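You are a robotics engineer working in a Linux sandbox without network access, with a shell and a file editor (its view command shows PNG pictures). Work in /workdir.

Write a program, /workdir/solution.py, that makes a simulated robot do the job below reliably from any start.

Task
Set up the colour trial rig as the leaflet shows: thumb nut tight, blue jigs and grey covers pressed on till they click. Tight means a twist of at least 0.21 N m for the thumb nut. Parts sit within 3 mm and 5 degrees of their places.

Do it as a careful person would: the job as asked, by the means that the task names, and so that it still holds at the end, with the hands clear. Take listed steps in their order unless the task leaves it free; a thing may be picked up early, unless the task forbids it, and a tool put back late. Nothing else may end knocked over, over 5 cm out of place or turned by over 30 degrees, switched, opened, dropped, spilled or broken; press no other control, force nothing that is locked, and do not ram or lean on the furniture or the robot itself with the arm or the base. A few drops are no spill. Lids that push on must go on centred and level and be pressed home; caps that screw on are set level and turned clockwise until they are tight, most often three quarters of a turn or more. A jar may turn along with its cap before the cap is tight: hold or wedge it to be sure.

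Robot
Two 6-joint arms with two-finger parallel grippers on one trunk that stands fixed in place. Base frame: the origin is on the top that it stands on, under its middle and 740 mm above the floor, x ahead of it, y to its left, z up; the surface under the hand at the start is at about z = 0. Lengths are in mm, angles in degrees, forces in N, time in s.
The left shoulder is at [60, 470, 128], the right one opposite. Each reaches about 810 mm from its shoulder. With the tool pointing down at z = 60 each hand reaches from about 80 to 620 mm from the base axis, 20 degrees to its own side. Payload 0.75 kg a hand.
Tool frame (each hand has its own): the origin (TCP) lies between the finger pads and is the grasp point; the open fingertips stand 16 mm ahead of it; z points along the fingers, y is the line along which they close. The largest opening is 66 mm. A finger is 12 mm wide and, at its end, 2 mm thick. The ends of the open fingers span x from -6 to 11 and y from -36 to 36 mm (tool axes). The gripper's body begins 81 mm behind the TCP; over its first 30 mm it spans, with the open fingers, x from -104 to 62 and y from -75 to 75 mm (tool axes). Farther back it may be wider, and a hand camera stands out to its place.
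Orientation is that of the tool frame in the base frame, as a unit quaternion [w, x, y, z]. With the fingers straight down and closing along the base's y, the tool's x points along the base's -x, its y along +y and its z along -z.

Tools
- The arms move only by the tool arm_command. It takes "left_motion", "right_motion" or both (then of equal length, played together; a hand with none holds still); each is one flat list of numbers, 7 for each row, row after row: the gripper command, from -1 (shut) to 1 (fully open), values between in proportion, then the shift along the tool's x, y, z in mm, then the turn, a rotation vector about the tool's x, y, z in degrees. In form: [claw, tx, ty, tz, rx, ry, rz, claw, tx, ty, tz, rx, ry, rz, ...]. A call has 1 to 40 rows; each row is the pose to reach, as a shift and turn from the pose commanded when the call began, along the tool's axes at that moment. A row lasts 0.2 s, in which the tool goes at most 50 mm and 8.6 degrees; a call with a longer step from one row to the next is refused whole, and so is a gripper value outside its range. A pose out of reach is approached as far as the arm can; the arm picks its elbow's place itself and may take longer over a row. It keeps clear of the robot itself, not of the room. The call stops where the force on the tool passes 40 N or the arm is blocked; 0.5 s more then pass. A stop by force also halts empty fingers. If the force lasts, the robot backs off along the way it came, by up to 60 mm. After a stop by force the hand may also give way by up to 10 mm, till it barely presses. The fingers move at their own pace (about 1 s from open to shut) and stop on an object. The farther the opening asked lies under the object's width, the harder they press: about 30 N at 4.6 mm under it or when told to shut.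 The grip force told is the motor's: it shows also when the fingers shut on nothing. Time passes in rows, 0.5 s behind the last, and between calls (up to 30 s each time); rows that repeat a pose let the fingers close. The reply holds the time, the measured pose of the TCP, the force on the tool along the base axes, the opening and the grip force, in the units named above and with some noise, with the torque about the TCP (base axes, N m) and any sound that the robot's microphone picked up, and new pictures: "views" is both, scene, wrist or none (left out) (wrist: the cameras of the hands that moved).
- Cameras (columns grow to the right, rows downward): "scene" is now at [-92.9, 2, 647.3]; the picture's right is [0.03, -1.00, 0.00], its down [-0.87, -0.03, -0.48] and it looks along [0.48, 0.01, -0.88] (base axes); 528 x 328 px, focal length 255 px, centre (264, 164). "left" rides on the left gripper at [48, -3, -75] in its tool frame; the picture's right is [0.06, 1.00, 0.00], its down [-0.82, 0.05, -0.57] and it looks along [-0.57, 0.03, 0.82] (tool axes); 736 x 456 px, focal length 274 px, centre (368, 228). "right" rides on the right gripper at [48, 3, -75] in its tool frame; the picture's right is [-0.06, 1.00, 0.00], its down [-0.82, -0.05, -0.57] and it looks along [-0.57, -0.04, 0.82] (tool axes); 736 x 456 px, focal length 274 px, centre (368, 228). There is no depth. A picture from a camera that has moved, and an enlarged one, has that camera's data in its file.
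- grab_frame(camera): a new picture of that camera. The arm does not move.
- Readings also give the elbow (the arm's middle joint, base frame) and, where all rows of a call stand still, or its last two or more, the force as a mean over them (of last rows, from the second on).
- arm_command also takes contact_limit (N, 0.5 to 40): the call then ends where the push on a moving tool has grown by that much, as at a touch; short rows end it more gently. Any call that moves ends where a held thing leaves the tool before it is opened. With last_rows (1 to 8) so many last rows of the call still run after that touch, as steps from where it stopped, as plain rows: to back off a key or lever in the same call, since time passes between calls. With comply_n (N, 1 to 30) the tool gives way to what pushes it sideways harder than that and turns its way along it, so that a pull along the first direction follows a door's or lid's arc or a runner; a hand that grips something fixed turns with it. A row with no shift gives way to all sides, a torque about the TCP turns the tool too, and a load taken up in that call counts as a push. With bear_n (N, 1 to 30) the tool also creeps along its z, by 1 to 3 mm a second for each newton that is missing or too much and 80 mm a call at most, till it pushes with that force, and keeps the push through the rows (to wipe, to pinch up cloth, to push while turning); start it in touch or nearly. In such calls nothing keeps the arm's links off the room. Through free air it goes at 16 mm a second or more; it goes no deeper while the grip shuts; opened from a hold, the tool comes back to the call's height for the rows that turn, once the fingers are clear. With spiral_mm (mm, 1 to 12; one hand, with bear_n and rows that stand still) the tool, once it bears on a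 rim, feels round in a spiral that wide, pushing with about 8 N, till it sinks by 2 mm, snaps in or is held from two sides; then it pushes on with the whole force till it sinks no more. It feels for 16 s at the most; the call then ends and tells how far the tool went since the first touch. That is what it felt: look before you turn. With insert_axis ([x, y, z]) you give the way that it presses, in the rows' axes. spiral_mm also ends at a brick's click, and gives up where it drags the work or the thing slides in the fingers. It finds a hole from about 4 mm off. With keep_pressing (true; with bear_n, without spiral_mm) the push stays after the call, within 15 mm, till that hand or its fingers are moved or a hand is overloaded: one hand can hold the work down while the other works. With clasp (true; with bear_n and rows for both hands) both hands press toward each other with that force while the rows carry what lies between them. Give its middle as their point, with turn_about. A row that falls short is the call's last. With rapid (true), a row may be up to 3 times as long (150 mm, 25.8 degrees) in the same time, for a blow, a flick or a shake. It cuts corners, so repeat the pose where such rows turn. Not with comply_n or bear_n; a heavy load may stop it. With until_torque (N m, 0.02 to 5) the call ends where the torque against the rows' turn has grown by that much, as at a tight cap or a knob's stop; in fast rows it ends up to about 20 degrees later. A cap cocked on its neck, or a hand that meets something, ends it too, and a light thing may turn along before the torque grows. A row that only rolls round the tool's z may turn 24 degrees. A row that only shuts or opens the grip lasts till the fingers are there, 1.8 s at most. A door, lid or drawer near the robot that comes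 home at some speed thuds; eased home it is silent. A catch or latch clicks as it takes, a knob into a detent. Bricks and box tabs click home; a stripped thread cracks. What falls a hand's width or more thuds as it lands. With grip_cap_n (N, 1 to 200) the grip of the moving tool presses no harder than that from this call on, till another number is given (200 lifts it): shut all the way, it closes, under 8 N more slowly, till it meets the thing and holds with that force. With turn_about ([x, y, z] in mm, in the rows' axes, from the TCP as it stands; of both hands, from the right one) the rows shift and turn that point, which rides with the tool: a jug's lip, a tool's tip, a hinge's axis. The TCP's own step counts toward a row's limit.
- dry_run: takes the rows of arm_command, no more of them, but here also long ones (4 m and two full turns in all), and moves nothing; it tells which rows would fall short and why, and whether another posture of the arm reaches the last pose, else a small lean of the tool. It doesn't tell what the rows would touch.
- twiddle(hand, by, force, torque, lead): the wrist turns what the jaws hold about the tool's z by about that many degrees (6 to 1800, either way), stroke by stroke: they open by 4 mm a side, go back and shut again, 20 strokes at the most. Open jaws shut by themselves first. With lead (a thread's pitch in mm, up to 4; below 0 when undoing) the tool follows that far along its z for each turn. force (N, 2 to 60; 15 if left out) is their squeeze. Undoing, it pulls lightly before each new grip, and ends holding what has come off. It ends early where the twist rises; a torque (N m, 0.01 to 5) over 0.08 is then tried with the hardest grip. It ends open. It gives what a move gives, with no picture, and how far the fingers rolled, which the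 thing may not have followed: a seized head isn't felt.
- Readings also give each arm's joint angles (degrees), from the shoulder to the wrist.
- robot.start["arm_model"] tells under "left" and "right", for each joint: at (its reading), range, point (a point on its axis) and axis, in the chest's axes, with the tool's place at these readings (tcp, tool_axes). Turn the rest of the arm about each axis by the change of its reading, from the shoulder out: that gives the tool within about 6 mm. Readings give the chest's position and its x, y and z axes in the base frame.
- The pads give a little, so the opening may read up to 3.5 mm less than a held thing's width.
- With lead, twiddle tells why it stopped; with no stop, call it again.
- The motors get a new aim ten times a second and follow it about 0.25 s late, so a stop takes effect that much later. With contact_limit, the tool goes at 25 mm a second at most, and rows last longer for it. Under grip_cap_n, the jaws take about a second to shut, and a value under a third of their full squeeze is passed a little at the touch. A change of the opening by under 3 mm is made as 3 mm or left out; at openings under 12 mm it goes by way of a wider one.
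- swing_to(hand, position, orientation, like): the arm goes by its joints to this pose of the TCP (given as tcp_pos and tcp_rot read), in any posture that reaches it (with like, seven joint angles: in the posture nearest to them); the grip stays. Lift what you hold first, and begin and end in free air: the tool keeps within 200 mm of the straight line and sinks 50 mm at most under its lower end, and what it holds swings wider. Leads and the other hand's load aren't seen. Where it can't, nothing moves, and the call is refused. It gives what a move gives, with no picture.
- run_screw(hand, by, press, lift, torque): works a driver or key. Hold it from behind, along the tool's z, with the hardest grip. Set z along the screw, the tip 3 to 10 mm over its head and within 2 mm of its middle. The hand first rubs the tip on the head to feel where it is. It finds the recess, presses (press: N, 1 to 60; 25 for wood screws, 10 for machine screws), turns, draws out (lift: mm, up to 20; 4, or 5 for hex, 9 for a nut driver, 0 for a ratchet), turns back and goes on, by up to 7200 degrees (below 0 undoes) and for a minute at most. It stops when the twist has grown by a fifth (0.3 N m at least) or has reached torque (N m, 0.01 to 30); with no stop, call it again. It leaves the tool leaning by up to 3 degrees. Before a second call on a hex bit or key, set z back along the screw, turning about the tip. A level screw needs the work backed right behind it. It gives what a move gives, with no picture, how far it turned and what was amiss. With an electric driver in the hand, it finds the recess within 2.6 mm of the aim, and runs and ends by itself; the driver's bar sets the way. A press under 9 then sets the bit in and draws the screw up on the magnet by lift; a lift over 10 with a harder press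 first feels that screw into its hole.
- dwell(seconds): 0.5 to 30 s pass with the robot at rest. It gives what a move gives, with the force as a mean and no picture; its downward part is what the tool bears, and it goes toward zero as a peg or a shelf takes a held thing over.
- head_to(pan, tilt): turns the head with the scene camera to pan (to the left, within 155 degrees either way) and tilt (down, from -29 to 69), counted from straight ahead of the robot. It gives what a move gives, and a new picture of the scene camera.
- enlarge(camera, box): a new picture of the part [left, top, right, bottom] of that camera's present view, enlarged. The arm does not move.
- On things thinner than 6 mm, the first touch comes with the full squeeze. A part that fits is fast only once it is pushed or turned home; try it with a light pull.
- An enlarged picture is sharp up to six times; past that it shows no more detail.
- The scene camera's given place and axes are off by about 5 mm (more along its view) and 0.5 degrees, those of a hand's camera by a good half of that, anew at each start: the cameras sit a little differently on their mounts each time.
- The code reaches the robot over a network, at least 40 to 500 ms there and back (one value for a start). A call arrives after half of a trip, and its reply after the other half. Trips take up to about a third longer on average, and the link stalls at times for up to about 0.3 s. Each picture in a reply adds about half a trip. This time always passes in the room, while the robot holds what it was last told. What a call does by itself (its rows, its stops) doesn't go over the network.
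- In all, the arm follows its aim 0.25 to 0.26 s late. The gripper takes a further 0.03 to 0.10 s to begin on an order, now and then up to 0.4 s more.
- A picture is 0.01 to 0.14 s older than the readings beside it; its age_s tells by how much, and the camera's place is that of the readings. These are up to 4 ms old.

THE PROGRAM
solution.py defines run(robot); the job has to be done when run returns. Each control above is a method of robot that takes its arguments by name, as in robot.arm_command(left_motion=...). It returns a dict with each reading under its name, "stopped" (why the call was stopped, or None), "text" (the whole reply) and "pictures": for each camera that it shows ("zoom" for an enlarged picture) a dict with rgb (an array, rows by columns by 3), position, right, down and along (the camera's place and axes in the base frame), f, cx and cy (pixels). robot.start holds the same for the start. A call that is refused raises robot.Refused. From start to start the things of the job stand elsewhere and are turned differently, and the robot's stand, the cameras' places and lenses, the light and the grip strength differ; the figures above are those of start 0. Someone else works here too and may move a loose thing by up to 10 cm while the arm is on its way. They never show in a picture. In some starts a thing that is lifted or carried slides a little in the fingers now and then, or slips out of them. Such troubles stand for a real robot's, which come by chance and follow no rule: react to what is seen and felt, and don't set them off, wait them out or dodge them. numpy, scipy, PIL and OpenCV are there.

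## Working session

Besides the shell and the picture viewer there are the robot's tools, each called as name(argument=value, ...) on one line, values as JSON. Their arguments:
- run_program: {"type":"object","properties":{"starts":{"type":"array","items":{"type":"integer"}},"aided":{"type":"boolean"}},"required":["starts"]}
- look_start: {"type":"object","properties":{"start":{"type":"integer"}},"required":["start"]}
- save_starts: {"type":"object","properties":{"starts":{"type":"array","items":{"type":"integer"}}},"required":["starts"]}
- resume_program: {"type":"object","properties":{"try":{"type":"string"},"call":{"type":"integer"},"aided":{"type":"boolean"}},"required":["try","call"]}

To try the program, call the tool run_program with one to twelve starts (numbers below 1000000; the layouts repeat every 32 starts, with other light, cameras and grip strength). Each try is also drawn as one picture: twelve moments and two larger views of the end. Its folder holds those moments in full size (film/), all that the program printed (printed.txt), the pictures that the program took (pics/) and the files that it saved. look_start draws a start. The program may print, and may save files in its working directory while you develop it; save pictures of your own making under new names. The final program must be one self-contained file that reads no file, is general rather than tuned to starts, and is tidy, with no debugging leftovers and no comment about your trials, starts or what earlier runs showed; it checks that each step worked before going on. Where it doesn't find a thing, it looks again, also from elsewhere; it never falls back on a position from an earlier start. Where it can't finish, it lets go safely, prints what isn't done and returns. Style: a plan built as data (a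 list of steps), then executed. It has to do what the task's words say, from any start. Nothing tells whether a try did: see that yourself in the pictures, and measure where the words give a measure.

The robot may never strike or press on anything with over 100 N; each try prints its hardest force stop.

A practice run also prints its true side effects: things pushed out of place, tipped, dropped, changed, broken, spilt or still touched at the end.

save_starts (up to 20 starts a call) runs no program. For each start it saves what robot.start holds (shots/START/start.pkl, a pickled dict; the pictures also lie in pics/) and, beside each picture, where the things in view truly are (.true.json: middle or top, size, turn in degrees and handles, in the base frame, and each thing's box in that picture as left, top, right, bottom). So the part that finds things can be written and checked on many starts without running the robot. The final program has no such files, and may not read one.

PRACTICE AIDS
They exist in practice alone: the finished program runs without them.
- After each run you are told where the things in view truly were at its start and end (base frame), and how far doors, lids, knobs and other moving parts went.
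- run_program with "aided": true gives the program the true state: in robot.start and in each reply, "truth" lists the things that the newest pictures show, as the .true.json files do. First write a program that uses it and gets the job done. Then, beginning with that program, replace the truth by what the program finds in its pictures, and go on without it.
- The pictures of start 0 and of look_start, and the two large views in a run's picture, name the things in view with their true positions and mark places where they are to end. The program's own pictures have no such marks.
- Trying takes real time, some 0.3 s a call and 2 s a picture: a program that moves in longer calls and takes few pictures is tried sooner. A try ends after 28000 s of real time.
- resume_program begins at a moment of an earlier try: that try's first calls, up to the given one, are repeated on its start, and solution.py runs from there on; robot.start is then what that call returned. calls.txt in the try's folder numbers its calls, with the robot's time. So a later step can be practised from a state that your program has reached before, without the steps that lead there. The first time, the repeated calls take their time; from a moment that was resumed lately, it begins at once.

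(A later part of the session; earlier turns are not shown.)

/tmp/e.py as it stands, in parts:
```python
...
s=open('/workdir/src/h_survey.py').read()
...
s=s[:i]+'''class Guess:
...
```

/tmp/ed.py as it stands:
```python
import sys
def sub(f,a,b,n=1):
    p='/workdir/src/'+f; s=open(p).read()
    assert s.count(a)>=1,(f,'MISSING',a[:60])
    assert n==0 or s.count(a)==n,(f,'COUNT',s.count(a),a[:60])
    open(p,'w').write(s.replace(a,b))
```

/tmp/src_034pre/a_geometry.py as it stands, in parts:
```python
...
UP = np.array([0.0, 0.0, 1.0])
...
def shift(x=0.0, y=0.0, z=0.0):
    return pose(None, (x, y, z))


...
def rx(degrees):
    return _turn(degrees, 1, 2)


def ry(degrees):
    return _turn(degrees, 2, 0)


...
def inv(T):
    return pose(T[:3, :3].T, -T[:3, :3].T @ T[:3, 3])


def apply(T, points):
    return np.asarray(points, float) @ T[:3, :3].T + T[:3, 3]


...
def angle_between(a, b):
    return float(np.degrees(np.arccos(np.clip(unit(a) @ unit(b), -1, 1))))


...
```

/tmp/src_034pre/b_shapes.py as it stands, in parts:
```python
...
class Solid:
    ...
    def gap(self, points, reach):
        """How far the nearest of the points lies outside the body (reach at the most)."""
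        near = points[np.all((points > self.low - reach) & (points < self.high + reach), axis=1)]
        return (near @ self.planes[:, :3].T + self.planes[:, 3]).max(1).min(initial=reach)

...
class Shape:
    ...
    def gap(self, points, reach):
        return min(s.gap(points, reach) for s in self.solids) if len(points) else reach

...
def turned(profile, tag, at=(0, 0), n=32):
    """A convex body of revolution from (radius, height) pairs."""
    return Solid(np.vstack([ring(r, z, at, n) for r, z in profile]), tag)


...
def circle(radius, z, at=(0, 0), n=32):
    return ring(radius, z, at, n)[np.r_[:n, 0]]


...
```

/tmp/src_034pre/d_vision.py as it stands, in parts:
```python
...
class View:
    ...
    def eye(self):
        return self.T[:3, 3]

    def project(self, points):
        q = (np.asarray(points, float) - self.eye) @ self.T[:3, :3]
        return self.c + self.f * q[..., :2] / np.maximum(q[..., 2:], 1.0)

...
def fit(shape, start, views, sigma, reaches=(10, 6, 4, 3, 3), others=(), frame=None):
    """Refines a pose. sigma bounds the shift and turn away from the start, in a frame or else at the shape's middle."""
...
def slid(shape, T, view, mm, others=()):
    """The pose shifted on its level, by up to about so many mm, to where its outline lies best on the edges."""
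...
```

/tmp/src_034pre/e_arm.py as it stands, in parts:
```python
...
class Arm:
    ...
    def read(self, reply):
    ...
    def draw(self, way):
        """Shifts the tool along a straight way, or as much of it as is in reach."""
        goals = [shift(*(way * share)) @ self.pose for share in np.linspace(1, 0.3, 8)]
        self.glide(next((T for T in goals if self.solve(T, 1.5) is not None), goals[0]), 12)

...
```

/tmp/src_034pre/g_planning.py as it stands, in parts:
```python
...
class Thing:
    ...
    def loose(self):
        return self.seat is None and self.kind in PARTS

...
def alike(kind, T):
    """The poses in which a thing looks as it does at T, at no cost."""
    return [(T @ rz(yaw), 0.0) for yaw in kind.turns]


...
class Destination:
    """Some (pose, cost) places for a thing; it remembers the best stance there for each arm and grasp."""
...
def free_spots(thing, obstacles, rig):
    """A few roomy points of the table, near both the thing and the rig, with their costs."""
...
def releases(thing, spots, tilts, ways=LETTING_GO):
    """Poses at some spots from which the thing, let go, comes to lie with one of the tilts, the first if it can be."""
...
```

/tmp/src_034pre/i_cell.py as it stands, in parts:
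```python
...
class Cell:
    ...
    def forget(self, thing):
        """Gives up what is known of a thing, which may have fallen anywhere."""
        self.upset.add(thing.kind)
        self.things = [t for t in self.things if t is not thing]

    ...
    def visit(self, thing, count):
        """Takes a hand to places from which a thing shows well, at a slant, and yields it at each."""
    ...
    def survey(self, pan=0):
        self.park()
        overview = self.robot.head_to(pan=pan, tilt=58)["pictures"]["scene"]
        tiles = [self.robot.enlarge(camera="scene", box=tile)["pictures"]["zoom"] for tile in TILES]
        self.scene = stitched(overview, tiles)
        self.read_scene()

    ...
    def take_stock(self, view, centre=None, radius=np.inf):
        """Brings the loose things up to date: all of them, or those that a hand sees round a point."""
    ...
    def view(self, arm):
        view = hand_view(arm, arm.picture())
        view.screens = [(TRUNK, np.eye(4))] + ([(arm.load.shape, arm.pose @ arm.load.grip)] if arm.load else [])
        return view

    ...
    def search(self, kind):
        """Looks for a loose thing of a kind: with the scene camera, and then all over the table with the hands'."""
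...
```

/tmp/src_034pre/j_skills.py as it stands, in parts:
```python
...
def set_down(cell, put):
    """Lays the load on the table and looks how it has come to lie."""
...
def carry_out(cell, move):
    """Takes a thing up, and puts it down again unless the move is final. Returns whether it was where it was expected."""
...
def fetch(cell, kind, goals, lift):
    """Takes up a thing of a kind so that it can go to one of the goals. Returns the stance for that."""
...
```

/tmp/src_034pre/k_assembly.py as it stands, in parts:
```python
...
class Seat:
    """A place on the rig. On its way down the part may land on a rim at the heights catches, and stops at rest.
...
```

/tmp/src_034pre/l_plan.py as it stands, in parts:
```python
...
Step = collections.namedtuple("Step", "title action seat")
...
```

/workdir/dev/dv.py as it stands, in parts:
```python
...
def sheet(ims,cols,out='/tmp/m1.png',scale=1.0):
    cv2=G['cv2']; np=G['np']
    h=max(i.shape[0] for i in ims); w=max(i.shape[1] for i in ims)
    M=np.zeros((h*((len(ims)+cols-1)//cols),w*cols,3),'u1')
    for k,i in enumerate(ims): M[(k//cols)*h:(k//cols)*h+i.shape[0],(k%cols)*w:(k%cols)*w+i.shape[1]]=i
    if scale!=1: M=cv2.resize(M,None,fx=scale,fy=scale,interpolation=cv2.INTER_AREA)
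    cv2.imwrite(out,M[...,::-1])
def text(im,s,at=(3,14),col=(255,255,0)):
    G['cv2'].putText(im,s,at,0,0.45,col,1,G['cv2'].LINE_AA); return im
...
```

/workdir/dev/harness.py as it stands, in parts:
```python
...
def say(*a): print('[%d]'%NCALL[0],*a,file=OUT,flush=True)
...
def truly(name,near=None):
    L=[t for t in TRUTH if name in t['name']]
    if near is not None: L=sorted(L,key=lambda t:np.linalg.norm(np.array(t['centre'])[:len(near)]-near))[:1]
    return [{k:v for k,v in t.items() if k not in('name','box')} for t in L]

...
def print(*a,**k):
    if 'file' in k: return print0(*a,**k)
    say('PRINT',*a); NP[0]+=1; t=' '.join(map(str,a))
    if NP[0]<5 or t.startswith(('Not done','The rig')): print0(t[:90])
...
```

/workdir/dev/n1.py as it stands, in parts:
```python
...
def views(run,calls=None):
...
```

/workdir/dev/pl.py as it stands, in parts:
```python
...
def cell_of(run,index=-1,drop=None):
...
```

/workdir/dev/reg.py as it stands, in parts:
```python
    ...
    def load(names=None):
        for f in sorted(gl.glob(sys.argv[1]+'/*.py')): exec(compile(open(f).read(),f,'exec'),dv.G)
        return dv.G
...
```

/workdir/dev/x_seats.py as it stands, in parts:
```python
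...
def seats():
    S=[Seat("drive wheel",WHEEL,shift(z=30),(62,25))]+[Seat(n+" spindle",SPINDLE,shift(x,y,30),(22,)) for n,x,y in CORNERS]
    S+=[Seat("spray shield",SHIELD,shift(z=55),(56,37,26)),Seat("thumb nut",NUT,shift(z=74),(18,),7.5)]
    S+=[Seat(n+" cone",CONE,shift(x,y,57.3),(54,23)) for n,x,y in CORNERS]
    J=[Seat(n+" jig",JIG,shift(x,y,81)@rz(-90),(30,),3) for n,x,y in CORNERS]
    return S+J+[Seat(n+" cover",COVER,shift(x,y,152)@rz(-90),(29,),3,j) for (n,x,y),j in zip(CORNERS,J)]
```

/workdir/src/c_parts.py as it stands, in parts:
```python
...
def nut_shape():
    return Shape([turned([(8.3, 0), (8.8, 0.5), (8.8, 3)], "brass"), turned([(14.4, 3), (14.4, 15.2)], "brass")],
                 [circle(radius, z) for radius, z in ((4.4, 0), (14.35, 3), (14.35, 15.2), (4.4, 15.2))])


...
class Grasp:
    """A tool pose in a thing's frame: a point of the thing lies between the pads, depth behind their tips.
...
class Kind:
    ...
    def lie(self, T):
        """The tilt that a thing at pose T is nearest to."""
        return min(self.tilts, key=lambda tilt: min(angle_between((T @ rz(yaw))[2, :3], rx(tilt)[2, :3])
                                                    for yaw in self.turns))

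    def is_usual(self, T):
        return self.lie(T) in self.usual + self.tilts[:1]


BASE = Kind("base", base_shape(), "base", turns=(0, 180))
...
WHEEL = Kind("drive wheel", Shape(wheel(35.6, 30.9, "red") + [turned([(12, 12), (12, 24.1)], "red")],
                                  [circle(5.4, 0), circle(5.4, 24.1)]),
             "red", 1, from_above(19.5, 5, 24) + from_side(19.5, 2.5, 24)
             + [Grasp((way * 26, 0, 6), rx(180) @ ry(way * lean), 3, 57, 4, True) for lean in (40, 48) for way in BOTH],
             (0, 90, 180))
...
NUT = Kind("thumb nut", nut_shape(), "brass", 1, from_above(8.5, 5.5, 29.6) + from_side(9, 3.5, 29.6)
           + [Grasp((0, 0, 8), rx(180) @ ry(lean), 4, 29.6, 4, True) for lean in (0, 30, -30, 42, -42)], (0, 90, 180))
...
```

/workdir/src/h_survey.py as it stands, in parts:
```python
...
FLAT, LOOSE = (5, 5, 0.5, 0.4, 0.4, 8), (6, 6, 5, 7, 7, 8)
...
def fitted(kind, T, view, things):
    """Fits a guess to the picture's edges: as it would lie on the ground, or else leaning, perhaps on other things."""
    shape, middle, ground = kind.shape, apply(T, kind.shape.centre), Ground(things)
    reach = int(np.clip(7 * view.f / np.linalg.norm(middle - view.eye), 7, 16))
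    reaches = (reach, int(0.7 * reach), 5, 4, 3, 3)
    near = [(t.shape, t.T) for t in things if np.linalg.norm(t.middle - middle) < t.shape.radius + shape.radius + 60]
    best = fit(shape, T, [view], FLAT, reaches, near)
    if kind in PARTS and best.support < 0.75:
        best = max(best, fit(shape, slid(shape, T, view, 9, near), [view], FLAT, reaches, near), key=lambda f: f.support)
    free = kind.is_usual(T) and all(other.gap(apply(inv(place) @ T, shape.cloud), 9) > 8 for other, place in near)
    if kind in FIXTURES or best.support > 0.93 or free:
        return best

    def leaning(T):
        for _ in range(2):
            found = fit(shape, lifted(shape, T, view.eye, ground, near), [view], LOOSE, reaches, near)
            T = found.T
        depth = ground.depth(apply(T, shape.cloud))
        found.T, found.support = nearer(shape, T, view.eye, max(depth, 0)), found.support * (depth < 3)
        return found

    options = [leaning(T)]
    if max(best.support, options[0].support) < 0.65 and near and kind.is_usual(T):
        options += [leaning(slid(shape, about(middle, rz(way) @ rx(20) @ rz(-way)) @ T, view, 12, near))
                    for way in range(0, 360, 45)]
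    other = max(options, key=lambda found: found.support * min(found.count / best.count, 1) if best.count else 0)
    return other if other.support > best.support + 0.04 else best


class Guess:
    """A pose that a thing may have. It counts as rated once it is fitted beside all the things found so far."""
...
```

```bash
cd /workdir; cat > /tmp/b.py <<'E'
import sys; sys.path.insert(0,'/workdir/dev')
from pl import *
r0=Guess.rate
def rate(s,*a):
    T=s.T; m=s.merit; r0(s,*a); c=s.kind.shape.centre
    if s.kind is K: print('  %.2f'%m,apply(T,c).round(),'t%d'%angle_between(T[:3,2],UP),'->',apply(s.T,c).round(),'t%d'%angle_between(s.T[:3,2],UP),'%.2f %.1f'%(s.merit,s.edges))
Guess.rate=rate
for run,i,K,p in (('033_start10',457,NUT,(385,-61,66)),):
    print(run); c=cell_of(run,i,K)
E
python3 /tmp/b.py; (HINT=1 python3 dev/reg.py src 033_start11 033_start14 033_start16 > /tmp/r1 2>&1 &  HINT=1 python3 dev/reg.py /tmp/src_034pre 033_start11 033_start14 033_start16 > /tmp/r0 2>&1; wait); cat /tmp/r0; echo; cat /tmp/r1
```

```text
033_start10
  0.98 [436. -67.   8.] t180 -> [389. -61.  65.] t178 0.81 9.5
  0.98 [411. -64.  38.] t180 -> [389. -61.  65.] t178 0.81 9.5
  0.98 [434. -67.   8.] t0 -> [387. -60.  65.] t3 0.92 17.7
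  0.98 [384. -61.  72.] t90 -> [385. -60.  72.] t89 0.84 13.7
  0.97 [409. -64.  38.] t0 -> [387. -60.  65.] t3 0.92 17.7
  0.97 [382. -61.  72.] t90 -> [382. -60.  72.] t90 0.78 9.4
  0.97 [430. -67.  14.] t90 -> [384. -60.  72.] t85 0.81 10.7
  0.97 [428. -65.  14.] t90 -> [381. -60.  72.] t94 0.77 8.7
  0.96 [391. -61.  65.] t180 -> [390. -61.  65.] t179 0.84 16.0
  0.96 [387. -61.  65.] t0 -> [388. -61.  65.] t0 0.90 16.0
  0.92 [387. -60.  65.] t3 -> [387. -60.  65.] t3 0.92 17.7
  0.92 [387. -60.  65.] t3 -> [387. -60.  65.] t3 0.92 17.7
  0.90 [388. -61.  65.] t0 -> [388. -61.  65.] t0 0.90 16.0
  0.84 [390. -61.  65.] t179 -> [390. -61.  65.] t179 0.84 16.0
  0.84 [385. -60.  72.] t89 -> [385. -60.  72.] t89 0.85 14.8
033_start11 26 views 0 bad 26s
start14 72 wheel true [ 79. 177.  12.] t0 got
start14 74 wheel true [ 79. 177.  12.] t0 got
start14 273 spindle true [246. 142.  41.] t0 got
start14 754 cone true got FAKE drip cone [ 415. -185.   39.] 0.73
033_start14 41 views 4 bad 26s
start16 199 spindle true [383. 407.  14.] t107 got
033_start16 62 views 1 bad 59s

033_start11 26 views 0 bad 31s
start14 72 wheel true [ 79. 177.  12.] t0 got
start14 74 wheel true [ 79. 177.  12.] t0 got
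start14 273 spindle true [246. 142.  41.] t0 got
start14 433 nut true [ 516. -154.    8.] t0 got [ 519. -151.   11.] t167 0.84
start14 462 nut true [ 517. -153.    8.] t0 got [ 520. -150.   11.] t168 0.84
start14 754 cone true got FAKE drip cone [ 415. -185.   39.] 0.73
033_start14 41 views 6 bad 29s
033_start16 62 views 0 bad 77s
```

```bash
cd /workdir; cat > /tmp/b.py <<'E'
import sys; sys.path.insert(0,'/workdir/dev')
from pl import *
ims=[]
for run,call,p,z in (('033_start14',433,(516,-154),0),('033_start14',462,(517,-153),0),('033_start10',457,(389,-61),57.3)):
    v=views(run,[call])[0]
    for T in (shift(*p,z),shift(*p,z+15.2)@rx(180)):
        sh=NUT.shape; F=fit(sh,slid(sh,T,v,8),[v],FLAT,(10,8,6,4,3,3)); k=4
        u=(v.project(apply(F.T,sh.centre))*k).astype(int); im=draw(v,sh,F.T,k=k)[max(u[1]-120,0):u[1]+120,max(u[0]-120,0):u[0]+120]
        ims.append(text(im.copy(),'%.2f %d'%(F.support,F.count)))
sheet(ims,6)
E
python3 /tmp/b.py; grep -n "^\[\(433\|462\)\]" runs/033_start14/trace.txt | cut -c1-200
```

```text
418:[433]  stock 0.6s nut 0.84 [ 519 -151    8] t0 d1.3; cone 0.73 [ 501 -220   10] t0 d0.6
441:[462]  stock 0.6s cone 0.83 [ 501 -220   10] t0 d0.4; nut 0.81 [ 520 -150    8] t0 d1.8
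```

View /tmp/m1.png

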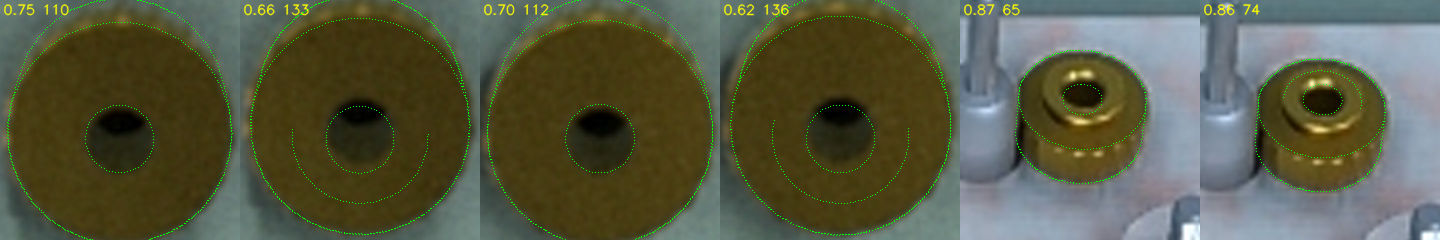

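```bash
cd /workdir; cat > /tmp/b.py <<'E'
import sys; sys.path.insert(0,'/workdir/dev')
from pl import *
ims=[]; v=views('033_start10',[457])[0]; res=[]
for r,h,c in itertools.product((8,8.5,9,9.5),(2.5,3,3.5,4,5),(0,0.7)):
    sh=Shape([turned([(r-c,0),(r,c+.01),(r,h)],'brass'),turned([(14.4,h),(14.4,15.2)],'brass')],[circle(4.4,0),circle(14.35,h),circle(r-c,0)])
    T=shift(389,-61,57.3+15.2)@rx(180); F=fit(sh,slid(sh,T,v,8),[v],FLAT,(10,8,6,4,3,3)); k=7
    u=(v.project(apply(F.T,sh.centre))*k).astype(int); im=draw(v,sh,F.T,k=k)[max(u[1]-150,0):u[1]+150,max(u[0]-150,0):u[0]+150]
    res.append((F.support,text(im.copy(),'%s %.2f %d'%((r,h,c),F.support,F.count))))
res.sort(key=lambda x:-x[0]); print([round(x[0],2) for x in res])
sheet([x[1] for x in res[:4]],4)
E
python3 /tmp/b.py
```

```text
[0.82, 0.82, 0.81, 0.8, 0.8, 0.8, 0.78, 0.78, 0.78, 0.77, 0.76, 0.76, 0.76, 0.76, 0.76, 0.75, 0.75, 0.75, 0.75, 0.75, 0.75, 0.75, 0.74, 0.74, 0.74, 0.73, 0.72, 0.71, 0.71, 0.71, 0.7, 0.69, 0.68, 0.67, 0.67, 0.66, 0.66, 0.65, 0.65, 0.65]
```

View /tmp/m1.png

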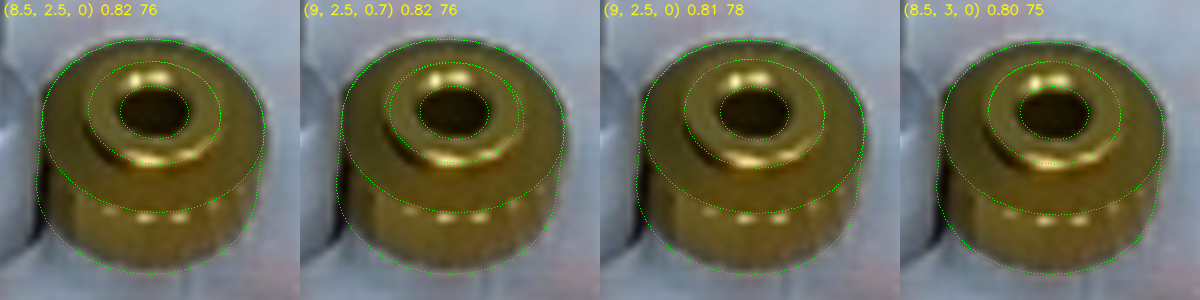

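```bash
cd /workdir; cat > /tmp/e.py <<'E'
import sys; sys.path.insert(0,'/tmp')
from ed import sub
sub('c_parts.py','''turned([(8.3, 0), (8.8, 0.5), (8.8, 3)], "brass")''','''turned([(8.8, 0), (8.8, 3)], "brass")''')
sub('c_parts.py','''((4.4, 0), (14.35, 3), (14.35, 15.2), (4.4, 15.2))''','''((4.4, 0), (8.75, 0), (14.35, 3), (14.35, 15.2), (4.4, 15.2))''')
sub('h_survey.py','''    free = kind.is_usual(T) and all(other.gap(apply(inv(place) @ T, shape.cloud), 9) > 8 for other, place in near)
''','''    steady = kind.is_usual(T) or (shape.round and kind.lie(T) == 180)
    free = steady and all(other.gap(apply(inv(place) @ T, shape.cloud), 9) > 8 for other, place in near)
''')
sub('h_survey.py','''< 0.65 and near and kind.is_usual(T):''','''< 0.65 and steady:''')
E
python3 /tmp/e.py; cat > dev/x_flip.py <<'E'
def flip(cell,seat):
    kind=seat.kind; cell.upset.add(kind)
    for _ in range(5):
        if not cell.loose(kind): cell.search(kind)
        thing=cell.loose(kind)[0]; lie=kind.lie(thing.T); say('FLIP',kind.name,lie,truly(kind.name))
        if lie==180: break
        obstacles=cell.obstacles(thing); spots=free_spots(thing,obstacles,cell.rig)
        move=Destination(thing,releases(thing,spots,[90 if lie==0 else 180]),obstacles).move(cell.arms,thing.T)
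        if move is None: say('NO FLIP'); return
        carry_out(cell,move)
    for arm in cell.visit(thing,3): cell.forget(thing); cell.take_stock(cell.view(arm),thing.middle,100); thing=(cell.loose(kind) or [thing])[0]; say('LOOK',truly(kind.name))
    cell.forget(thing); cell.survey()
def back(cell,seat):
    put=fetch(cell,seat.kind,alike(seat.kind,cell.rig.T@seat.T),seat.catches[0]); say('FETCHED',truly(seat.kind.name)); set_down(cell,put.arm.load.origin); say('BACK',truly(seat.kind.name))
def make_plan(seats):
    base=Seat('base',BASE,np.eye(4),()); P=[Step('find',find_rig,base),Step('cal',calibrate,base)]
    for s in seats:
        if s.kind in (NUT,WHEEL): P+=[Step('flip '+s.name,flip,s),Step('back '+s.name,back,s)]
    return P+[Step('clear',stand_clear,base)]
ATTEMPTS=3
E
python3 dev/build.py all dev/harness.py dev/x_flip.py; cat dev/tr.sh
```

```text
2545 lines
#!/bin/bash
# tr.sh RUN [from-pattern] : short trace
sed -n "/${2:-STEP}/,\$p" /workdir/runs/$1/trace.txt | grep -E "${3:-STEP|MOVE|INSPECT|TROUBLE|!!|TRUE|TEXT}" | cut -c1-${4:-170}
```

run_program(starts=[3,12], aided=true)

```text
start 3: the program ran to its end; ended at 391 s after 172 calls; force stops 0; side effects: none; picture: runs/034_start3/film.png
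truly, at the start (base frame, mm): drive wheel middle [149.0, 48.0, 12.0], turned -6.0 degrees; spray shield middle [433.0, 231.0, 10.0], turned -84.0 degrees; wheel spindle middle [254.0, 278.0, 41.0], turned 25.0 degrees; drip cone middle [238.0, 177.0, 10.0], turned 5.0 degrees; wheel spindle middle [336.0, 374.0, 41.0], turned 82.0 degrees; drip cone middle [465.0, -66.0, 10.0], turned -171.0 degrees; wheel spindle middle [546.0, 421.0, 41.0], turned -58.0 degrees; drip cone middle [473.0, 18.0, 10.0], turned 76.0 degrees; wheel spindle middle [462.0, 425.0, 41.0], turned 68.0 degrees; drip cone middle [152.0, -56.0, 10.0], turned -60.0 degrees; thumb nut middle [60.0, 85.0, 8.0], turned -102.0 degrees; trial jig middle [507.0, -310.0, 14.0], turned 69.0 degrees; primed cover middle [306.0, -137.0, 12.0], turned -98.0 degrees; trial jig middle [475.0, -147.0, 18.0], turned -82.0 degrees; primed cover middle [247.0, -477.0, 12.0], turned 71.0 degrees; trial jig middle [444.0, -363.0, 13.0], turned -37.0 degrees
truly, at the end (base frame, mm): 
Could not flip drive wheel: the drive wheel was missed.
Could not flip drive wheel: the drive wheel was missed.
Could not flip drive wheel: the drive wheel was missed.
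Not done: flip drive wheel; back drive wheel; flip thumb nut; back thumb nut; clear.

start 12: the program ran to its end; ended at 392 s after 161 calls; force stops 0; side effects: none; picture: runs/034_start12/film.png
truly, at the start (base frame, mm): drive wheel middle [267.0, 58.0, 12.0], turned 6.0 degrees; spray shield middle [443.0, 151.0, 10.0], turned -91.0 degrees; wheel spindle middle [155.0, 34.0, 41.0], turned -99.0 degrees; drip cone middle [466.0, -120.0, 10.0], turned -40.0 degrees; wheel spindle middle [129.0, 319.0, 41.0], turned 82.0 degrees; drip cone middle [488.0, -189.0, 10.0], turned 155.0 degrees; wheel spindle middle [139.0, 113.0, 41.0], turned 76.0 degrees; drip cone middle [627.0, -363.0, 10.0], turned 20.0 degrees; wheel spindle middle [275.0, 247.0, 41.0], turned 77.0 degrees; drip cone middle [75.0, -325.0, 10.0], turned 41.0 degrees; thumb nut middle [492.0, -38.0, 8.0], turned 141.0 degrees; trial jig middle [162.0, -283.0, 8.0], turned 159.0 degrees; primed cover middle [298.0, -542.0, 12.0], turned 10.0 degrees; trial jig middle [527.0, -496.0, 8.0], turned -159.0 degrees; primed cover middle [368.0, -242.0, 12.0], turned -167.0 degrees; trial jig middle [265.0, -283.0, 8.0], turned 14.0 degrees
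truly, at the end (base frame, mm): drive wheel middle [234.0, 169.0, 35.0], turned -60.0 degrees; spray shield middle [443.0, 151.0, 10.0], turned -91.0 degrees; wheel spindle middle [155.0, 34.0, 41.0], turned -99.0 degrees; drip cone middle [466.0, -120.0, 10.0], turned -40.0 degrees; wheel spindle middle [129.0, 319.0, 41.0], turned 82.0 degrees; drip cone middle [488.0, -189.0, 10.0], turned 155.0 degrees; wheel spindle middle [139.0, 113.0, 41.0], turned 76.0 degrees; drip cone middle [627.0, -363.0, 10.0], turned 20.0 degrees; wheel spindle middle [275.0, 247.0, 41.0], turned 77.0 degrees; drip cone middle [75.0, -325.0, 10.0], turned 41.0 degrees; thumb nut middle [492.0, -38.0, 8.0], turned 141.0 degrees; trial jig middle [162.0, -283.0, 8.0], turned 159.0 degrees; primed cover middle [298.0, -542.0, 12.0], turned 10.0 degrees; trial jig middle [527.0, -496.0, 8.0], turned -159.0 degrees; primed cover middle [368.0, -242.0, 12.0], turned -167.0 degrees; trial jig middle [265.0, -283.0, 8.0], turned 14.0 degrees
Could not flip drive wheel: the drive wheel was missed.
Could not flip drive wheel: the drive wheel was missed.
Could not flip drive wheel: the drive wheel was missed.
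Not done: flip drive wheel; back drive wheel; flip thumb nut; back thumb nut; clear.
```

```bash
cd /workdir; for r in 034_start3 034_start12; do echo $r; dev/tr.sh $r FLIP 'FLIP|CARRY|TROUBLE|open|grip|stock|!!|TEXT' 200 | head -24; done
```

```text
034_start3
[53] FLIP drive wheel 0 [{'centre': [149.0, 48.0, 12.0], 'size': [71.0, 71.0, 24.0], 'yaw': -6.0, 'tilt': 0, 'foot_top_z': [0.0, 24.0]}]
[53] CARRY drive wheel right grasp 4 (149.8 48.0 -0.0 | tilt 0.1 yaw 75.0) to (130.0 -180.3 32.5 | tilt 68.0 yaw 90.0)
[55]  stock 0.7s wheel 0.92 [151  49  13] t0 d1.5; nut 0.91 [60 86  7] t0 d2.1
[61]   open 0.0 -> 22.8  33N moved [-0.6  0.2  0.3]
[62]  grip 0.92 n=229 change [ 0.3 -0.1 -0.3  0.1 -0.4 -0. ]
[65]  grip 0.99 n=229 change [-0.1 -0.   0.2 -0.   0.1  0. ]
[68]   open 38.0 -> 37.6  0N moved [-0.   0.  -0.3]
[70]  stock 0.5s wheel 0.69 [ 131 -185   12] t0 NEW GONE drive wheel
[70]  stock 2.1s cone 0.88 [153 -55  10] t0 d1.8; jig 0.80 [ 213 -269    9] t87 d3.5; cover 0.79 [ 306 -135   13] t90 d3.3; cover 0.79 [ 286 -270   13] t90 d4.5; wheel 0.75 [ 131 -185   12] t0 d0.0
[70] FLIP drive wheel 0 [{'centre': [128.0, -185.0, 12.0], 'size': [71.0, 71.0, 24.0], 'yaw': 9.0, 'tilt': 0, 'foot_top_z': [0.0, 24.0]}]
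[70] CARRY drive wheel right grasp 1 (130.5 -184.7 -0.1 | tilt 0.1 yaw 75.0) to (118.2 -169.2 34.5 | tilt 78.0 yaw 180.0)
[72]  stock 0.5s wheel 0.96 [ 131 -185   12] t0 d0.1
[76]   open 0.0 -> 22.4  33N moved [-0.  -0.5 -1. ]
[77]  grip 0.98 n=220 change [-0.4 -0.1 -1.1 -0.  -0.2 -0. ]
[80]  grip 0.95 n=219 change [-0.1  0.1  0.3  0.1  0.   0. ]
[83]   open 38.0 -> 37.6  0N moved [ 0.2  0.  -0.3]
[85]  stock 0.8s wheel 0.79 [  92 -173   12] t0 NEW GONE drive wheel
[85]  stock 2.2s cone 0.91 [153 -54  10] t0 d0.7; wheel 0.78 [  92 -173   12] t0 d0.6; jig 0.68 [ 216 -266    9] t87 d4.3; cover 0.00 [ 306 -135   13] t90 d0.0; cover 0.00 [ 286 -270   13] t90 d0.0
[85] FLIP drive wheel 0 [{'centre': [91.0, -173.0, 12.0], 'size': [71.0, 71.0, 24.0], 'yaw': 120.0, 'tilt': 0, 'foot_top_z': [0.0, 24.0]}]
[85] CARRY drive wheel right grasp 5 (92.5 -172.9 -0.4 | tilt 0.1 yaw 90.0) to (119.6 -175.2 35.6 | tilt 90.0 yaw 165.0)
[87]  stock 0.4s wheel 0.95 [  94 -173   12] t0 d1.1
[91]   open 0.0 -> 22.4  33N moved [-0.  -0.4 -1.1]
[92]  grip 0.99 n=222 change [ 0.5 -0.1 -1.9 -0.1 -0.9 -0.1]
[95]  grip 0.95 n=224 change [-0.5  0.1  0.2  0.2  0.7  0.1]
034_start12
[53] FLIP drive wheel 0 [{'centre': [267.0, 58.0, 12.0], 'size': [71.0, 71.0, 24.0], 'yaw': 6.0, 'tilt': 0, 'foot_top_z': [0.0, 24.0]}]
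[53] CARRY drive wheel left grasp 4 (268.8 55.8 -0.0 | tilt 0.0 yaw -60.0) to (258.8 107.3 32.5 | tilt 68.0 yaw 0.0)
[55]  stock 0.6s wheel 0.92 [270  55  12] t0 d1.2
[59]   open 0.0 -> 22.5  29N moved [ 0.4 -0.4 -0.2]
[60]  grip 0.96 n=231 change [ 1.1 -0.1  0.1  0.1  0.3 -0. ]
[63]  grip 0.99 n=231 change [ 0.1  0.   0.1  0.  -0.1 -0. ]
[66]   open 38.0 -> 37.7  0N moved [ 0.4 -0.5 -0.6]
[68]  stock 0.6s wheel 0.66 [230 112  12] t0 NEW GONE drive wheel
[68]  stock 0.9s shield 0.80 [447 147   9] t1 d1.3; spindle 0.78 [157  32  40] t0 d1.4; spindle 0.77 [279 245  40] t0 d1.4; spindle 0.76 [142 112  40] t0 d1.2; wheel 0.75 [230 112  12] t0 d0.1
[68] FLIP drive wheel 0 [{'centre': [227.0, 114.0, 12.0], 'size': [71.0, 71.0, 24.0], 'yaw': 68.0, 'tilt': 0, 'foot_top_z': [0.0, 24.0]}]
[68] CARRY drive wheel left grasp 5 (229.8 111.9 -0.2 | tilt 0.2 yaw -60.0) to (259.6 101.3 35.6 | tilt 90.0 yaw 165.0)
[70]  stock 0.6s wheel 0.95 [230 112  12] t0 d0.4; spindle 0.87 [142 112  40] t0 d0.4
[75]   open 0.0 -> 23.1  29N moved [ 0.2 -0.  -0.2]
[76]  grip 0.97 n=220 change [ 0.2 -0.1 -0.4 -0.1 -0.1 -0. ]
[79]  grip 0.98 n=218 change [-0.5  0.1  0.2  0.1  0.7  0.1]
[82]   open 38.0 -> 38.1  0N moved [ 0.1 -0.  -0.6]
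[84]  stock 2.9s wheel 0.84 [273 103  35] t90 d4.8
[84] FLIP drive wheel 90 [{'centre': [270.0, 105.0, 35.0], 'size': [71.0, 71.0, 24.0], 'yaw': -59.0, 'tilt': 90, 'foot_top_z': [-15.0, 85.0]}]
[84] CARRY drive wheel left grasp 23 (263.0 96.9 35.0 | tilt 89.9 yaw -60.2) to (270.0 107.3 24.1 | tilt 180.0 yaw 30.0)
[87]  stock 1.0s wheel 0.95 [273 103  34] t90 d0.7
[88]   open 71.0 -> 65.9  0N moved [ 0.2 -0.2  0. ]
[92]   open 0.0 -> 0.0  23N moved [ 1.4 -0.8 10.8]
[94]   open 10.0 -> 9.9  0N moved [ 0.3  0.1 -0.7]
[109]  stock 8.2s cone 0.98 [ 466 -123   10] t0 d0.1; cone 0.97 [ 487 -193   10] t0 d0.1; cone 0.95 [  72 -327   10] t0 d0.1; shield 0.94 [447 147   9] t1 d0.0; cover 0.94 [  84 -235   13] t90 d0.0; j
```

```bash
cd /workdir; cat > /tmp/e.py <<'E'
import sys; sys.path.insert(0,'/tmp')
from ed import sub
sub('c_parts.py','''Grasp((way * 26, 0, 6), rx(180) @ ry(way * lean), 3, 57, 4, True) for lean in (40, 48)''','''Grasp((way * 21, 0, 6), rx(180) @ ry(way * lean), 3, 63, 4, True) for lean in (30, 42)''')
E
python3 /tmp/e.py; python3 - <<'E'
s=open('/workdir/dev/x_flip.py').read()
s=s.replace("releases(thing,spots,[90 if lie==0 else 180])","releases(thing,spots,[90],((22,0),) if kind is WHEEL else ((0,0),)) if lie==0 or kind is WHEEL else releases(thing,spots,[180])").replace("for s in seats:","for s in seats[::-1]:")
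open('/workdir/dev/x_flip.py','w').write(s)
E
python3 dev/build.py all dev/harness.py dev/x_flip.py
```

```text
2545 lines
```

run_program(starts=[3,12], aided=true)

```text
start 3: the program ran to its end; ended at 478 s after 203 calls; force stops 0; side effects: none; picture: runs/035_start3/film.png
truly, at the start (base frame, mm): drive wheel middle [149.0, 48.0, 12.0], turned -6.0 degrees; spray shield middle [433.0, 231.0, 10.0], turned -84.0 degrees; wheel spindle middle [254.0, 278.0, 41.0], turned 25.0 degrees; drip cone middle [238.0, 177.0, 10.0], turned 5.0 degrees; wheel spindle middle [336.0, 374.0, 41.0], turned 82.0 degrees; drip cone middle [465.0, -66.0, 10.0], turned -171.0 degrees; wheel spindle middle [546.0, 421.0, 41.0], turned -58.0 degrees; drip cone middle [473.0, 18.0, 10.0], turned 76.0 degrees; wheel spindle middle [462.0, 425.0, 41.0], turned 68.0 degrees; drip cone middle [152.0, -56.0, 10.0], turned -60.0 degrees; thumb nut middle [60.0, 85.0, 8.0], turned -102.0 degrees; trial jig middle [507.0, -310.0, 14.0], turned 69.0 degrees; primed cover middle [306.0, -137.0, 12.0], turned -98.0 degrees; trial jig middle [475.0, -147.0, 18.0], turned -82.0 degrees; primed cover middle [247.0, -477.0, 12.0], turned 71.0 degrees; trial jig middle [444.0, -363.0, 13.0], turned -37.0 degrees
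truly, at the end (base frame, mm): drive wheel middle [129.0, 152.0, 12.0], turned -21.0 degrees; spray shield middle [433.0, 231.0, 10.0], turned -84.0 degrees; wheel spindle middle [254.0, 278.0, 41.0], turned 25.0 degrees; drip cone middle [238.0, 177.0, 10.0], turned 5.0 degrees; wheel spindle middle [336.0, 374.0, 41.0], turned 82.0 degrees; drip cone middle [465.0, -66.0, 10.0], turned -171.0 degrees; wheel spindle middle [546.0, 421.0, 41.0], turned -58.0 degrees; drip cone middle [473.0, 18.0, 10.0], turned 76.0 degrees; wheel spindle middle [462.0, 425.0, 41.0], turned 68.0 degrees; drip cone middle [152.0, -56.0, 10.0], turned -60.0 degrees; thumb nut middle [167.0, 54.0, 8.0], turned 170.0 degrees; trial jig middle [507.0, -310.0, 14.0], turned 69.0 degrees; primed cover middle [306.0, -137.0, 12.0], turned -98.0 degrees; trial jig middle [475.0, -147.0, 18.0], turned -82.0 degrees; primed cover middle [247.0, -477.0, 12.0], turned 71.0 degrees; trial jig middle [444.0, -363.0, 13.0], turned -37.0 degrees
Could not flip thumb nut: the left arm stopped: stopped in row 8 (left hand): the held thi
Could not back thumb nut: the left arm stopped: out of reach.
The rig is set up.

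start 12: the program ran to its end; ended at 1245 s after 497 calls; force stops 0; side effects: none; picture: runs/035_start12/film.png
truly, at the start (base frame, mm): drive wheel middle [267.0, 58.0, 12.0], turned 6.0 degrees; spray shield middle [443.0, 151.0, 10.0], turned -91.0 degrees; wheel spindle middle [155.0, 34.0, 41.0], turned -99.0 degrees; drip cone middle [466.0, -120.0, 10.0], turned -40.0 degrees; wheel spindle middle [129.0, 319.0, 41.0], turned 82.0 degrees; drip cone middle [488.0, -189.0, 10.0], turned 155.0 degrees; wheel spindle middle [139.0, 113.0, 41.0], turned 76.0 degrees; drip cone middle [627.0, -363.0, 10.0], turned 20.0 degrees; wheel spindle middle [275.0, 247.0, 41.0], turned 77.0 degrees; drip cone middle [75.0, -325.0, 10.0], turned 41.0 degrees; thumb nut middle [492.0, -38.0, 8.0], turned 141.0 degrees; trial jig middle [162.0, -283.0, 8.0], turned 159.0 degrees; primed cover middle [298.0, -542.0, 12.0], turned 10.0 degrees; trial jig middle [527.0, -496.0, 8.0], turned -159.0 degrees; primed cover middle [368.0, -242.0, 12.0], turned -167.0 degrees; trial jig middle [265.0, -283.0, 8.0], turned 14.0 degrees
truly, at the end (base frame, mm): 
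Could not back thumb nut: no thumb nut could be taken up.
Could not back thumb nut: no thumb nut could be taken up.
Could not back thumb nut: no way to take a thumb nut.
Not done: back thumb nut; flip drive wheel; back drive wheel; clear.
```

```bash
cd /workdir; cat > dev/fl.sh <<'E'
#!/bin/bash
sed -n "/${2:-FLIP}/,\$p" /workdir/runs/$1/trace.txt | grep -E 'FLIP|LOOK|CARRY|TROUBLE|PRINT|open 0|stock|MOVE|BACK|FETCHED' | python3 -c "
import sys,re
for l in sys.stdin:
    l=l.rstrip()
    if ' stock' in l: l=l[:6]+' st '+'; '.join(p for p in re.split('; |s ',l) if re.search('${3:-nut|wheel}',p))
    l=re.sub(r\"'size.*?\], |, 'foot.*|'\",'',l)
    print(l[:150])
"
E
chmod +x dev/fl.sh; dev/fl.sh 035_start3; echo; dev/fl.sh 035_start12 | head -50
```

```text
[53] FLIP thumb nut 0 [{centre: [60.0, 85.0, 8.0], yaw: -102.0, tilt: 0
[53] CARRY thumb nut left grasp 16 (60.4 83.8 0.0 | tilt 0.0 yaw -30.0) to (123.4 174.3 14.4 | tilt 90.0 yaw 105.0)
[55]   st nut 0.78 [62 83  8] t0 d1.3
[59]   open 0.0 -> 27.7  33N moved [-0.5  0.1 -0.1]
[62] PRINT Could not flip thumb nut: the left arm stopped: stopped in row 8 (left hand): the held thing left the tool; the commanded pose is now the m
[78]   st wheel 0.96 [150  47  12] t0 d0.5; nut 0.74 [78 59  8] t180 NEW
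[78] FLIP thumb nut 180 [{centre: [78.0, 60.0, 8.0], yaw: -39.0, tilt: 180
[80]   st wheel 0.84 [151  47  12] t0 d1.1
[80] LOOK [{centre: [78.0, 60.0, 8.0], yaw: -39.0, tilt: 180
[83]   st wheel 0.96 [151  49  13] t0 d1.9; nut 0.73 [80 60  8] t180 NEW
[83] LOOK [{centre: [78.0, 60.0, 8.0], yaw: -39.0, tilt: 180
[86]   st wheel 0.90 [151  47  12] t0 d1.5; nut 0.68 [81 59  7] t180 NEW
[86] LOOK [{centre: [78.0, 60.0, 8.0], yaw: -39.0, tilt: 180
[100]  st wheel 0.96 [151  47  12] t0 d0.0; nut 0.72 [78 59  8] t180 NEW
[102]  st wheel 0.85 [151  47  12] t0 d0.3; nut 0.62 [79 59  7] t180 d1.1
[102] MOVE 3.2s drive wheel [151.  47.  12.] left to (130.0 150.5 0.0 | tilt 0.0 yaw -90.0) cost 1.7 grasp 0 open 38 38 [78. 18. 92. -0. 70.  3.] [ 78
[102] CARRY drive wheel left grasp 0 (150.8 47.0 -0.1 | tilt 0.1 yaw -75.0) to (130.0 150.5 0.0 | tilt 0.0 yaw -90.0)
[104]  st wheel 0.93 [150  47  12] t0 d0.5; nut 0.74 [80 59  8] t180 d0.6
[108]   open 0.0 -> 22.0  33N moved [-0.1  0.1 -0.3]
[117]  st wheel 0.92 [130 152  12] t0 d0.3
[117] MOVE 1.0s thumb nut [80. 59.  8.] left to (173.7 56.9 17.2 | tilt 102.0 yaw -120.0) cost 10.3 grasp 24 open 43.6 43.6 [ 81.  41.  63.  10. 104. 
[117] CARRY thumb nut left grasp 24 (79.9 58.9 15.3 | tilt 180.0 yaw -60.0) to (173.7 56.9 17.2 | tilt 102.0 yaw -120.0)
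[119]  st nut 0.89 [79 58  8] t180 d1.0
[122] PRINT Could not back thumb nut: the left arm stopped: out of reach.
[138]  st wheel 0.97 [130 152  12] t0 d0.0; nut 0.78 [79 58  8] t180 d0.0
[138] MOVE 0.9s thumb nut [79. 58.  8.] left to (173.7 56.9 17.2 | tilt 102.0 yaw -120.0) cost 10.6 grasp 24 open 43.6 43.6 [74. 33. 77. 20. 92. 41.] 
[138] CARRY thumb nut left grasp 24 (79.3 58.1 15.4 | tilt 179.9 yaw -30.0) to (173.7 56.9 17.2 | tilt 102.0 yaw -120.0)
[140]  st nut 0.86 [80 58  8] t180 d0.4
[144]   open 0.0 -> 28.5  33N moved [-0.1  0.6 -1.1]
[153]  st nut 0.84 [170  54  15] t91 d3.1
[153] MOVE 2.8s thumb nut [170.  54.  15.] left to (167.5 51.9 3.3 | tilt 22.0 yaw -30.0) cost 8.5 grasp 18 open 43.6 43.6 [ 88.  56.  41. -23. 120. -
[153] CARRY thumb nut left grasp 18 (173.4 60.8 14.7 | tilt 91.3 yaw 60.6) to (167.5 51.9 3.3 | tilt 22.0 yaw -30.0)
[155]  st nut 0.73 [170  55  15] t91 d0.8
[160]   open 0.0 -> 28.9  33N moved [ 0.2 -0.   0.7]
[169]  st nut 0.87 [168  54   7] t0 d4.4
[169] MOVE 0.8s thumb nut [168.  54.   7.] left final cost 1.5 grasp 0 open 43.6 43.6 [ 76.  18.  94.   0.  68. -29.] [58. 37. 52. -0. 91. -1.]
[171]  st nut 0.00 [168  54   7] t0 d0.0
[171] MOVE 0.9s thumb nut [168.  54.   7.] left final cost 1.5 grasp 0 open 43.6 43.6 [75. 18. 94.  0. 68. 30.] [58. 37. 52. -0. 91. -1.]
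[173]  st nut 0.79 [168  54   8] t0 d1.0
[177]   open 0.0 -> 27.7  33N moved [-0.1  0.2 -0.3]
[179] FETCHED [{centre: [166.0, 54.0, 22.0], yaw: 170.0, tilt: 0
[186]  st nut 0.79 [168  54   8] t0 d1.3
[186] BACK [{centre: [167.0, 54.0, 8.0], yaw: 170.0, tilt: 0
[186] FLIP drive wheel 0 [{centre: [129.0, 153.0, 12.0], yaw: -21.0, tilt: 0
[186] NO FLIP
[186] MOVE 0.3s drive wheel [130. 152.  12.] left final cost 0.6 grasp 0 open 38 38 [ 78.  -0. 118.  -0.  63.   3.] [58. 37. 49. -0. 94. -1.]
[188]  st wheel 0.94 [129 152  12] t0 d0.2
[193]   open 0.0 -> 23.2  33N moved [ 0.1 -0.4  0.5]
[195] FETCHED [{centre: [129.0, 152.0, 27.0], yaw: -21.0, tilt: 0
[202]  st wheel 0.95 [130 151  12] t0 d0.2
[202] BACK [{centre: [129.0, 152.0, 12.0], yaw: -21.0, tilt: 0
[203] PRINT The rig is set up.

[53] FLIP thumb nut 0 [{centre: [492.0, -38.0, 8.0], yaw: 141.0, tilt: 0
[53] CARRY thumb nut left grasp 18 (491.9 -41.7 -0.0 | tilt 0.0 yaw -90.0) to (223.4 171.3 14.4 | tilt 90.0 yaw 15.0)
[55]   st nut 0.83 [493 -43   7] t0 d2.0
[60]   open 0.0 -> 29.0  29N moved [ 0.2 -0.2 -0.1]
[69]   st nut 0.72 [229 167  15] t92 d1.3
[69] FLIP thumb nut 90 [{centre: [225.0, 168.0, 14.0], yaw: -119.0, tilt: 90
[69] CARRY thumb nut left grasp 15 (222.3 170.6 15.0 | tilt 92.4 yaw 152.3) to (228.6 170.0 19.5 | tilt 158.0 yaw 120.0)
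[71]   st nut 0.88 [229 166  15] t92 d0.5
[75]   open 0.0 -> 29.0  29N moved [ 1.2 -1.8  1. ]
[84]   st nut 0.75 [229 169   8] t180 d5.0
[84] FLIP thumb nut 180 [{centre: [226.0, 170.0, 13.0], yaw: -118.0, tilt: 156
[86]   st nut 0.79 [229 170   8] t180 NEW
[86] LOOK [{centre: [226.0, 170.0, 13.0], yaw: -118.0, tilt: 156
[88]   st nut 0.77 [228 169   8] t180 NEW
[88] LOOK [{centre: [226.0, 170.0, 13.0], yaw: -118.0, tilt: 156
[90]   st 
[90] LOOK [{centre: [226.0, 170.0, 13.0], yaw: -118.0, tilt: 156
[104]  st wheel 0.88 [269  56  12] t0 d0.0; nut 0.87 [226 169   8] t0 NEW
[104] MOVE 1.2s thumb nut [226. 169.   8.] right final cost 5.0 grasp 6 open 43.6 43.6 [ 72.  41.  63.  12.  48. -24.] [ 53.   7. 104.   6.  40. -10.]
[106]  st nut 0.68 [227 168   7] t180 d1.7
[106] MOVE 2.2s wheel spindle [279. 245.  41.] left to (130.0 -92.5 0.0 | tilt 0.0 yaw -90.0) cost 2.9 grasp 2 open 32 32 [ 46. -11. 128.  -0.  53.   
[106] CARRY wheel spindle left grasp 2 (279.6 245.3 0.1 | tilt 0.2 yaw -45.0) to (130.0 -92.5 0.0 | tilt 0.0 yaw -90.0)
[109]  st nut 0.65 [229 169   7] t180 d1.7
[113]   open 0.0 -> 16.8  29N moved [ 0.2  0.3 -0.2]
[122]  st 
[122] MOVE 2.7s wheel spindle [141. 113.  41.] left to (270.0 267.5 0.0 | tilt 0.0 yaw -0.0) cost 3.4 grasp 0 open 32 32 [ 77.   7. 106.  -0.  67.   2
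[122] CARRY wheel spindle left grasp 0 (141.1 112.7 0.0 | tilt 0.1 yaw -75.0) to (270.0 267.5 0.0 | tilt 0.0 yaw -0.0)
[124]  st nut 0.86 [228 170   7] t180 d1.0
[128]   open 0.0 -> 16.8  29N moved [ 0.   0.1 -0.4]
[137]  st nut 0.64 [229 169   7] t180 d0.6
[137] MOVE 2.5s wheel spindle [270. 267.  41.] left to (130.0 147.5 0.0 | tilt 0.0 yaw -120.0) cost 3.4 grasp 0 open 32 32 [ 44.  -6. 122.  -0.  64. -
[137] CARRY wheel spindle left grasp 0 (269.6 267.2 0.0 | tilt 0.1 yaw -74.9) to (130.0 147.5 0.0 | tilt 0.0 yaw -120.0)
[139]  st nut 0.00 [229 169   7] t180 d0.0
[143]   open 0.0 -> 16.5  29N moved [ 0.3 -0.2 -1. ]
[152]  st nut 0.00 [229 169   7] t180 d0.0
[152] MOVE 2.4s wheel spindle [130. 149.  40.] left to (270.0 267.5 0.0 | tilt 0.0 yaw -30.0) cost 3.7 grasp 0 open 32 32 [ 77.   0. 115.   0.  65.  3
[152] CARRY wheel spindle left grasp 0 (129.9 148.7 -0.2 | tilt 0.2 yaw -44.9) to (270.0 267.5 0.0 | tilt 0.0 yaw -30.0)
[154]  st nut 0.00 [229 169   7] t180 d0.0
[158]   open 0.0 -> 16.8  29N moved [-0.1  0.3 -0.6]
[167]  st 
[167] MOVE 3.0s wheel spindle [269. 268.  41.] left to (130.0 147.5 0.0 | tilt 0.0 yaw -90.0) cost 3.6 grasp 0 open 32 32 [ 44.  -7. 123.   0.  64. -6
[167] CARRY wheel spindle left grasp 0 (269.3 268.4 0.0 | tilt 0.0 yaw -104.7) to (130.0 147.5 0.0 | tilt 0.0 yaw -90.0)
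[169]  st 
[173]   open 0.0 -> 16.5  29N moved [ 0.2  0.3 -0.1]
[182]  st nut 0.89 [228 170   7] t180 d0.7
[182] MOVE 3.1s wheel spindle [130. 147.  41.] left to (270.0 267.5 0.0 | tilt 0.0 yaw 30.0) cost 4.0 grasp 0 open 32 32 [ 77.   0. 115.   0.  65.  62
[182] CARRY wheel spindle left grasp 0 (129.8 146.5 0.0 | tilt 0.2 yaw -14.9) to (270.0 267.5 0.0 | tilt 0.0 yaw 30.0)
[184]  st nut 0.68 [229 170   8] t180 d0.5
[188]   open 0.0 -> 16.8  29N moved [ 0.   0.5 -0.5]
[197]  st nut 0.00 [229 170   8] t180 d0.0Exception ignored on flushing sys.stdout:
BrokenPipeError: [Errno 32] Broken pipe
```

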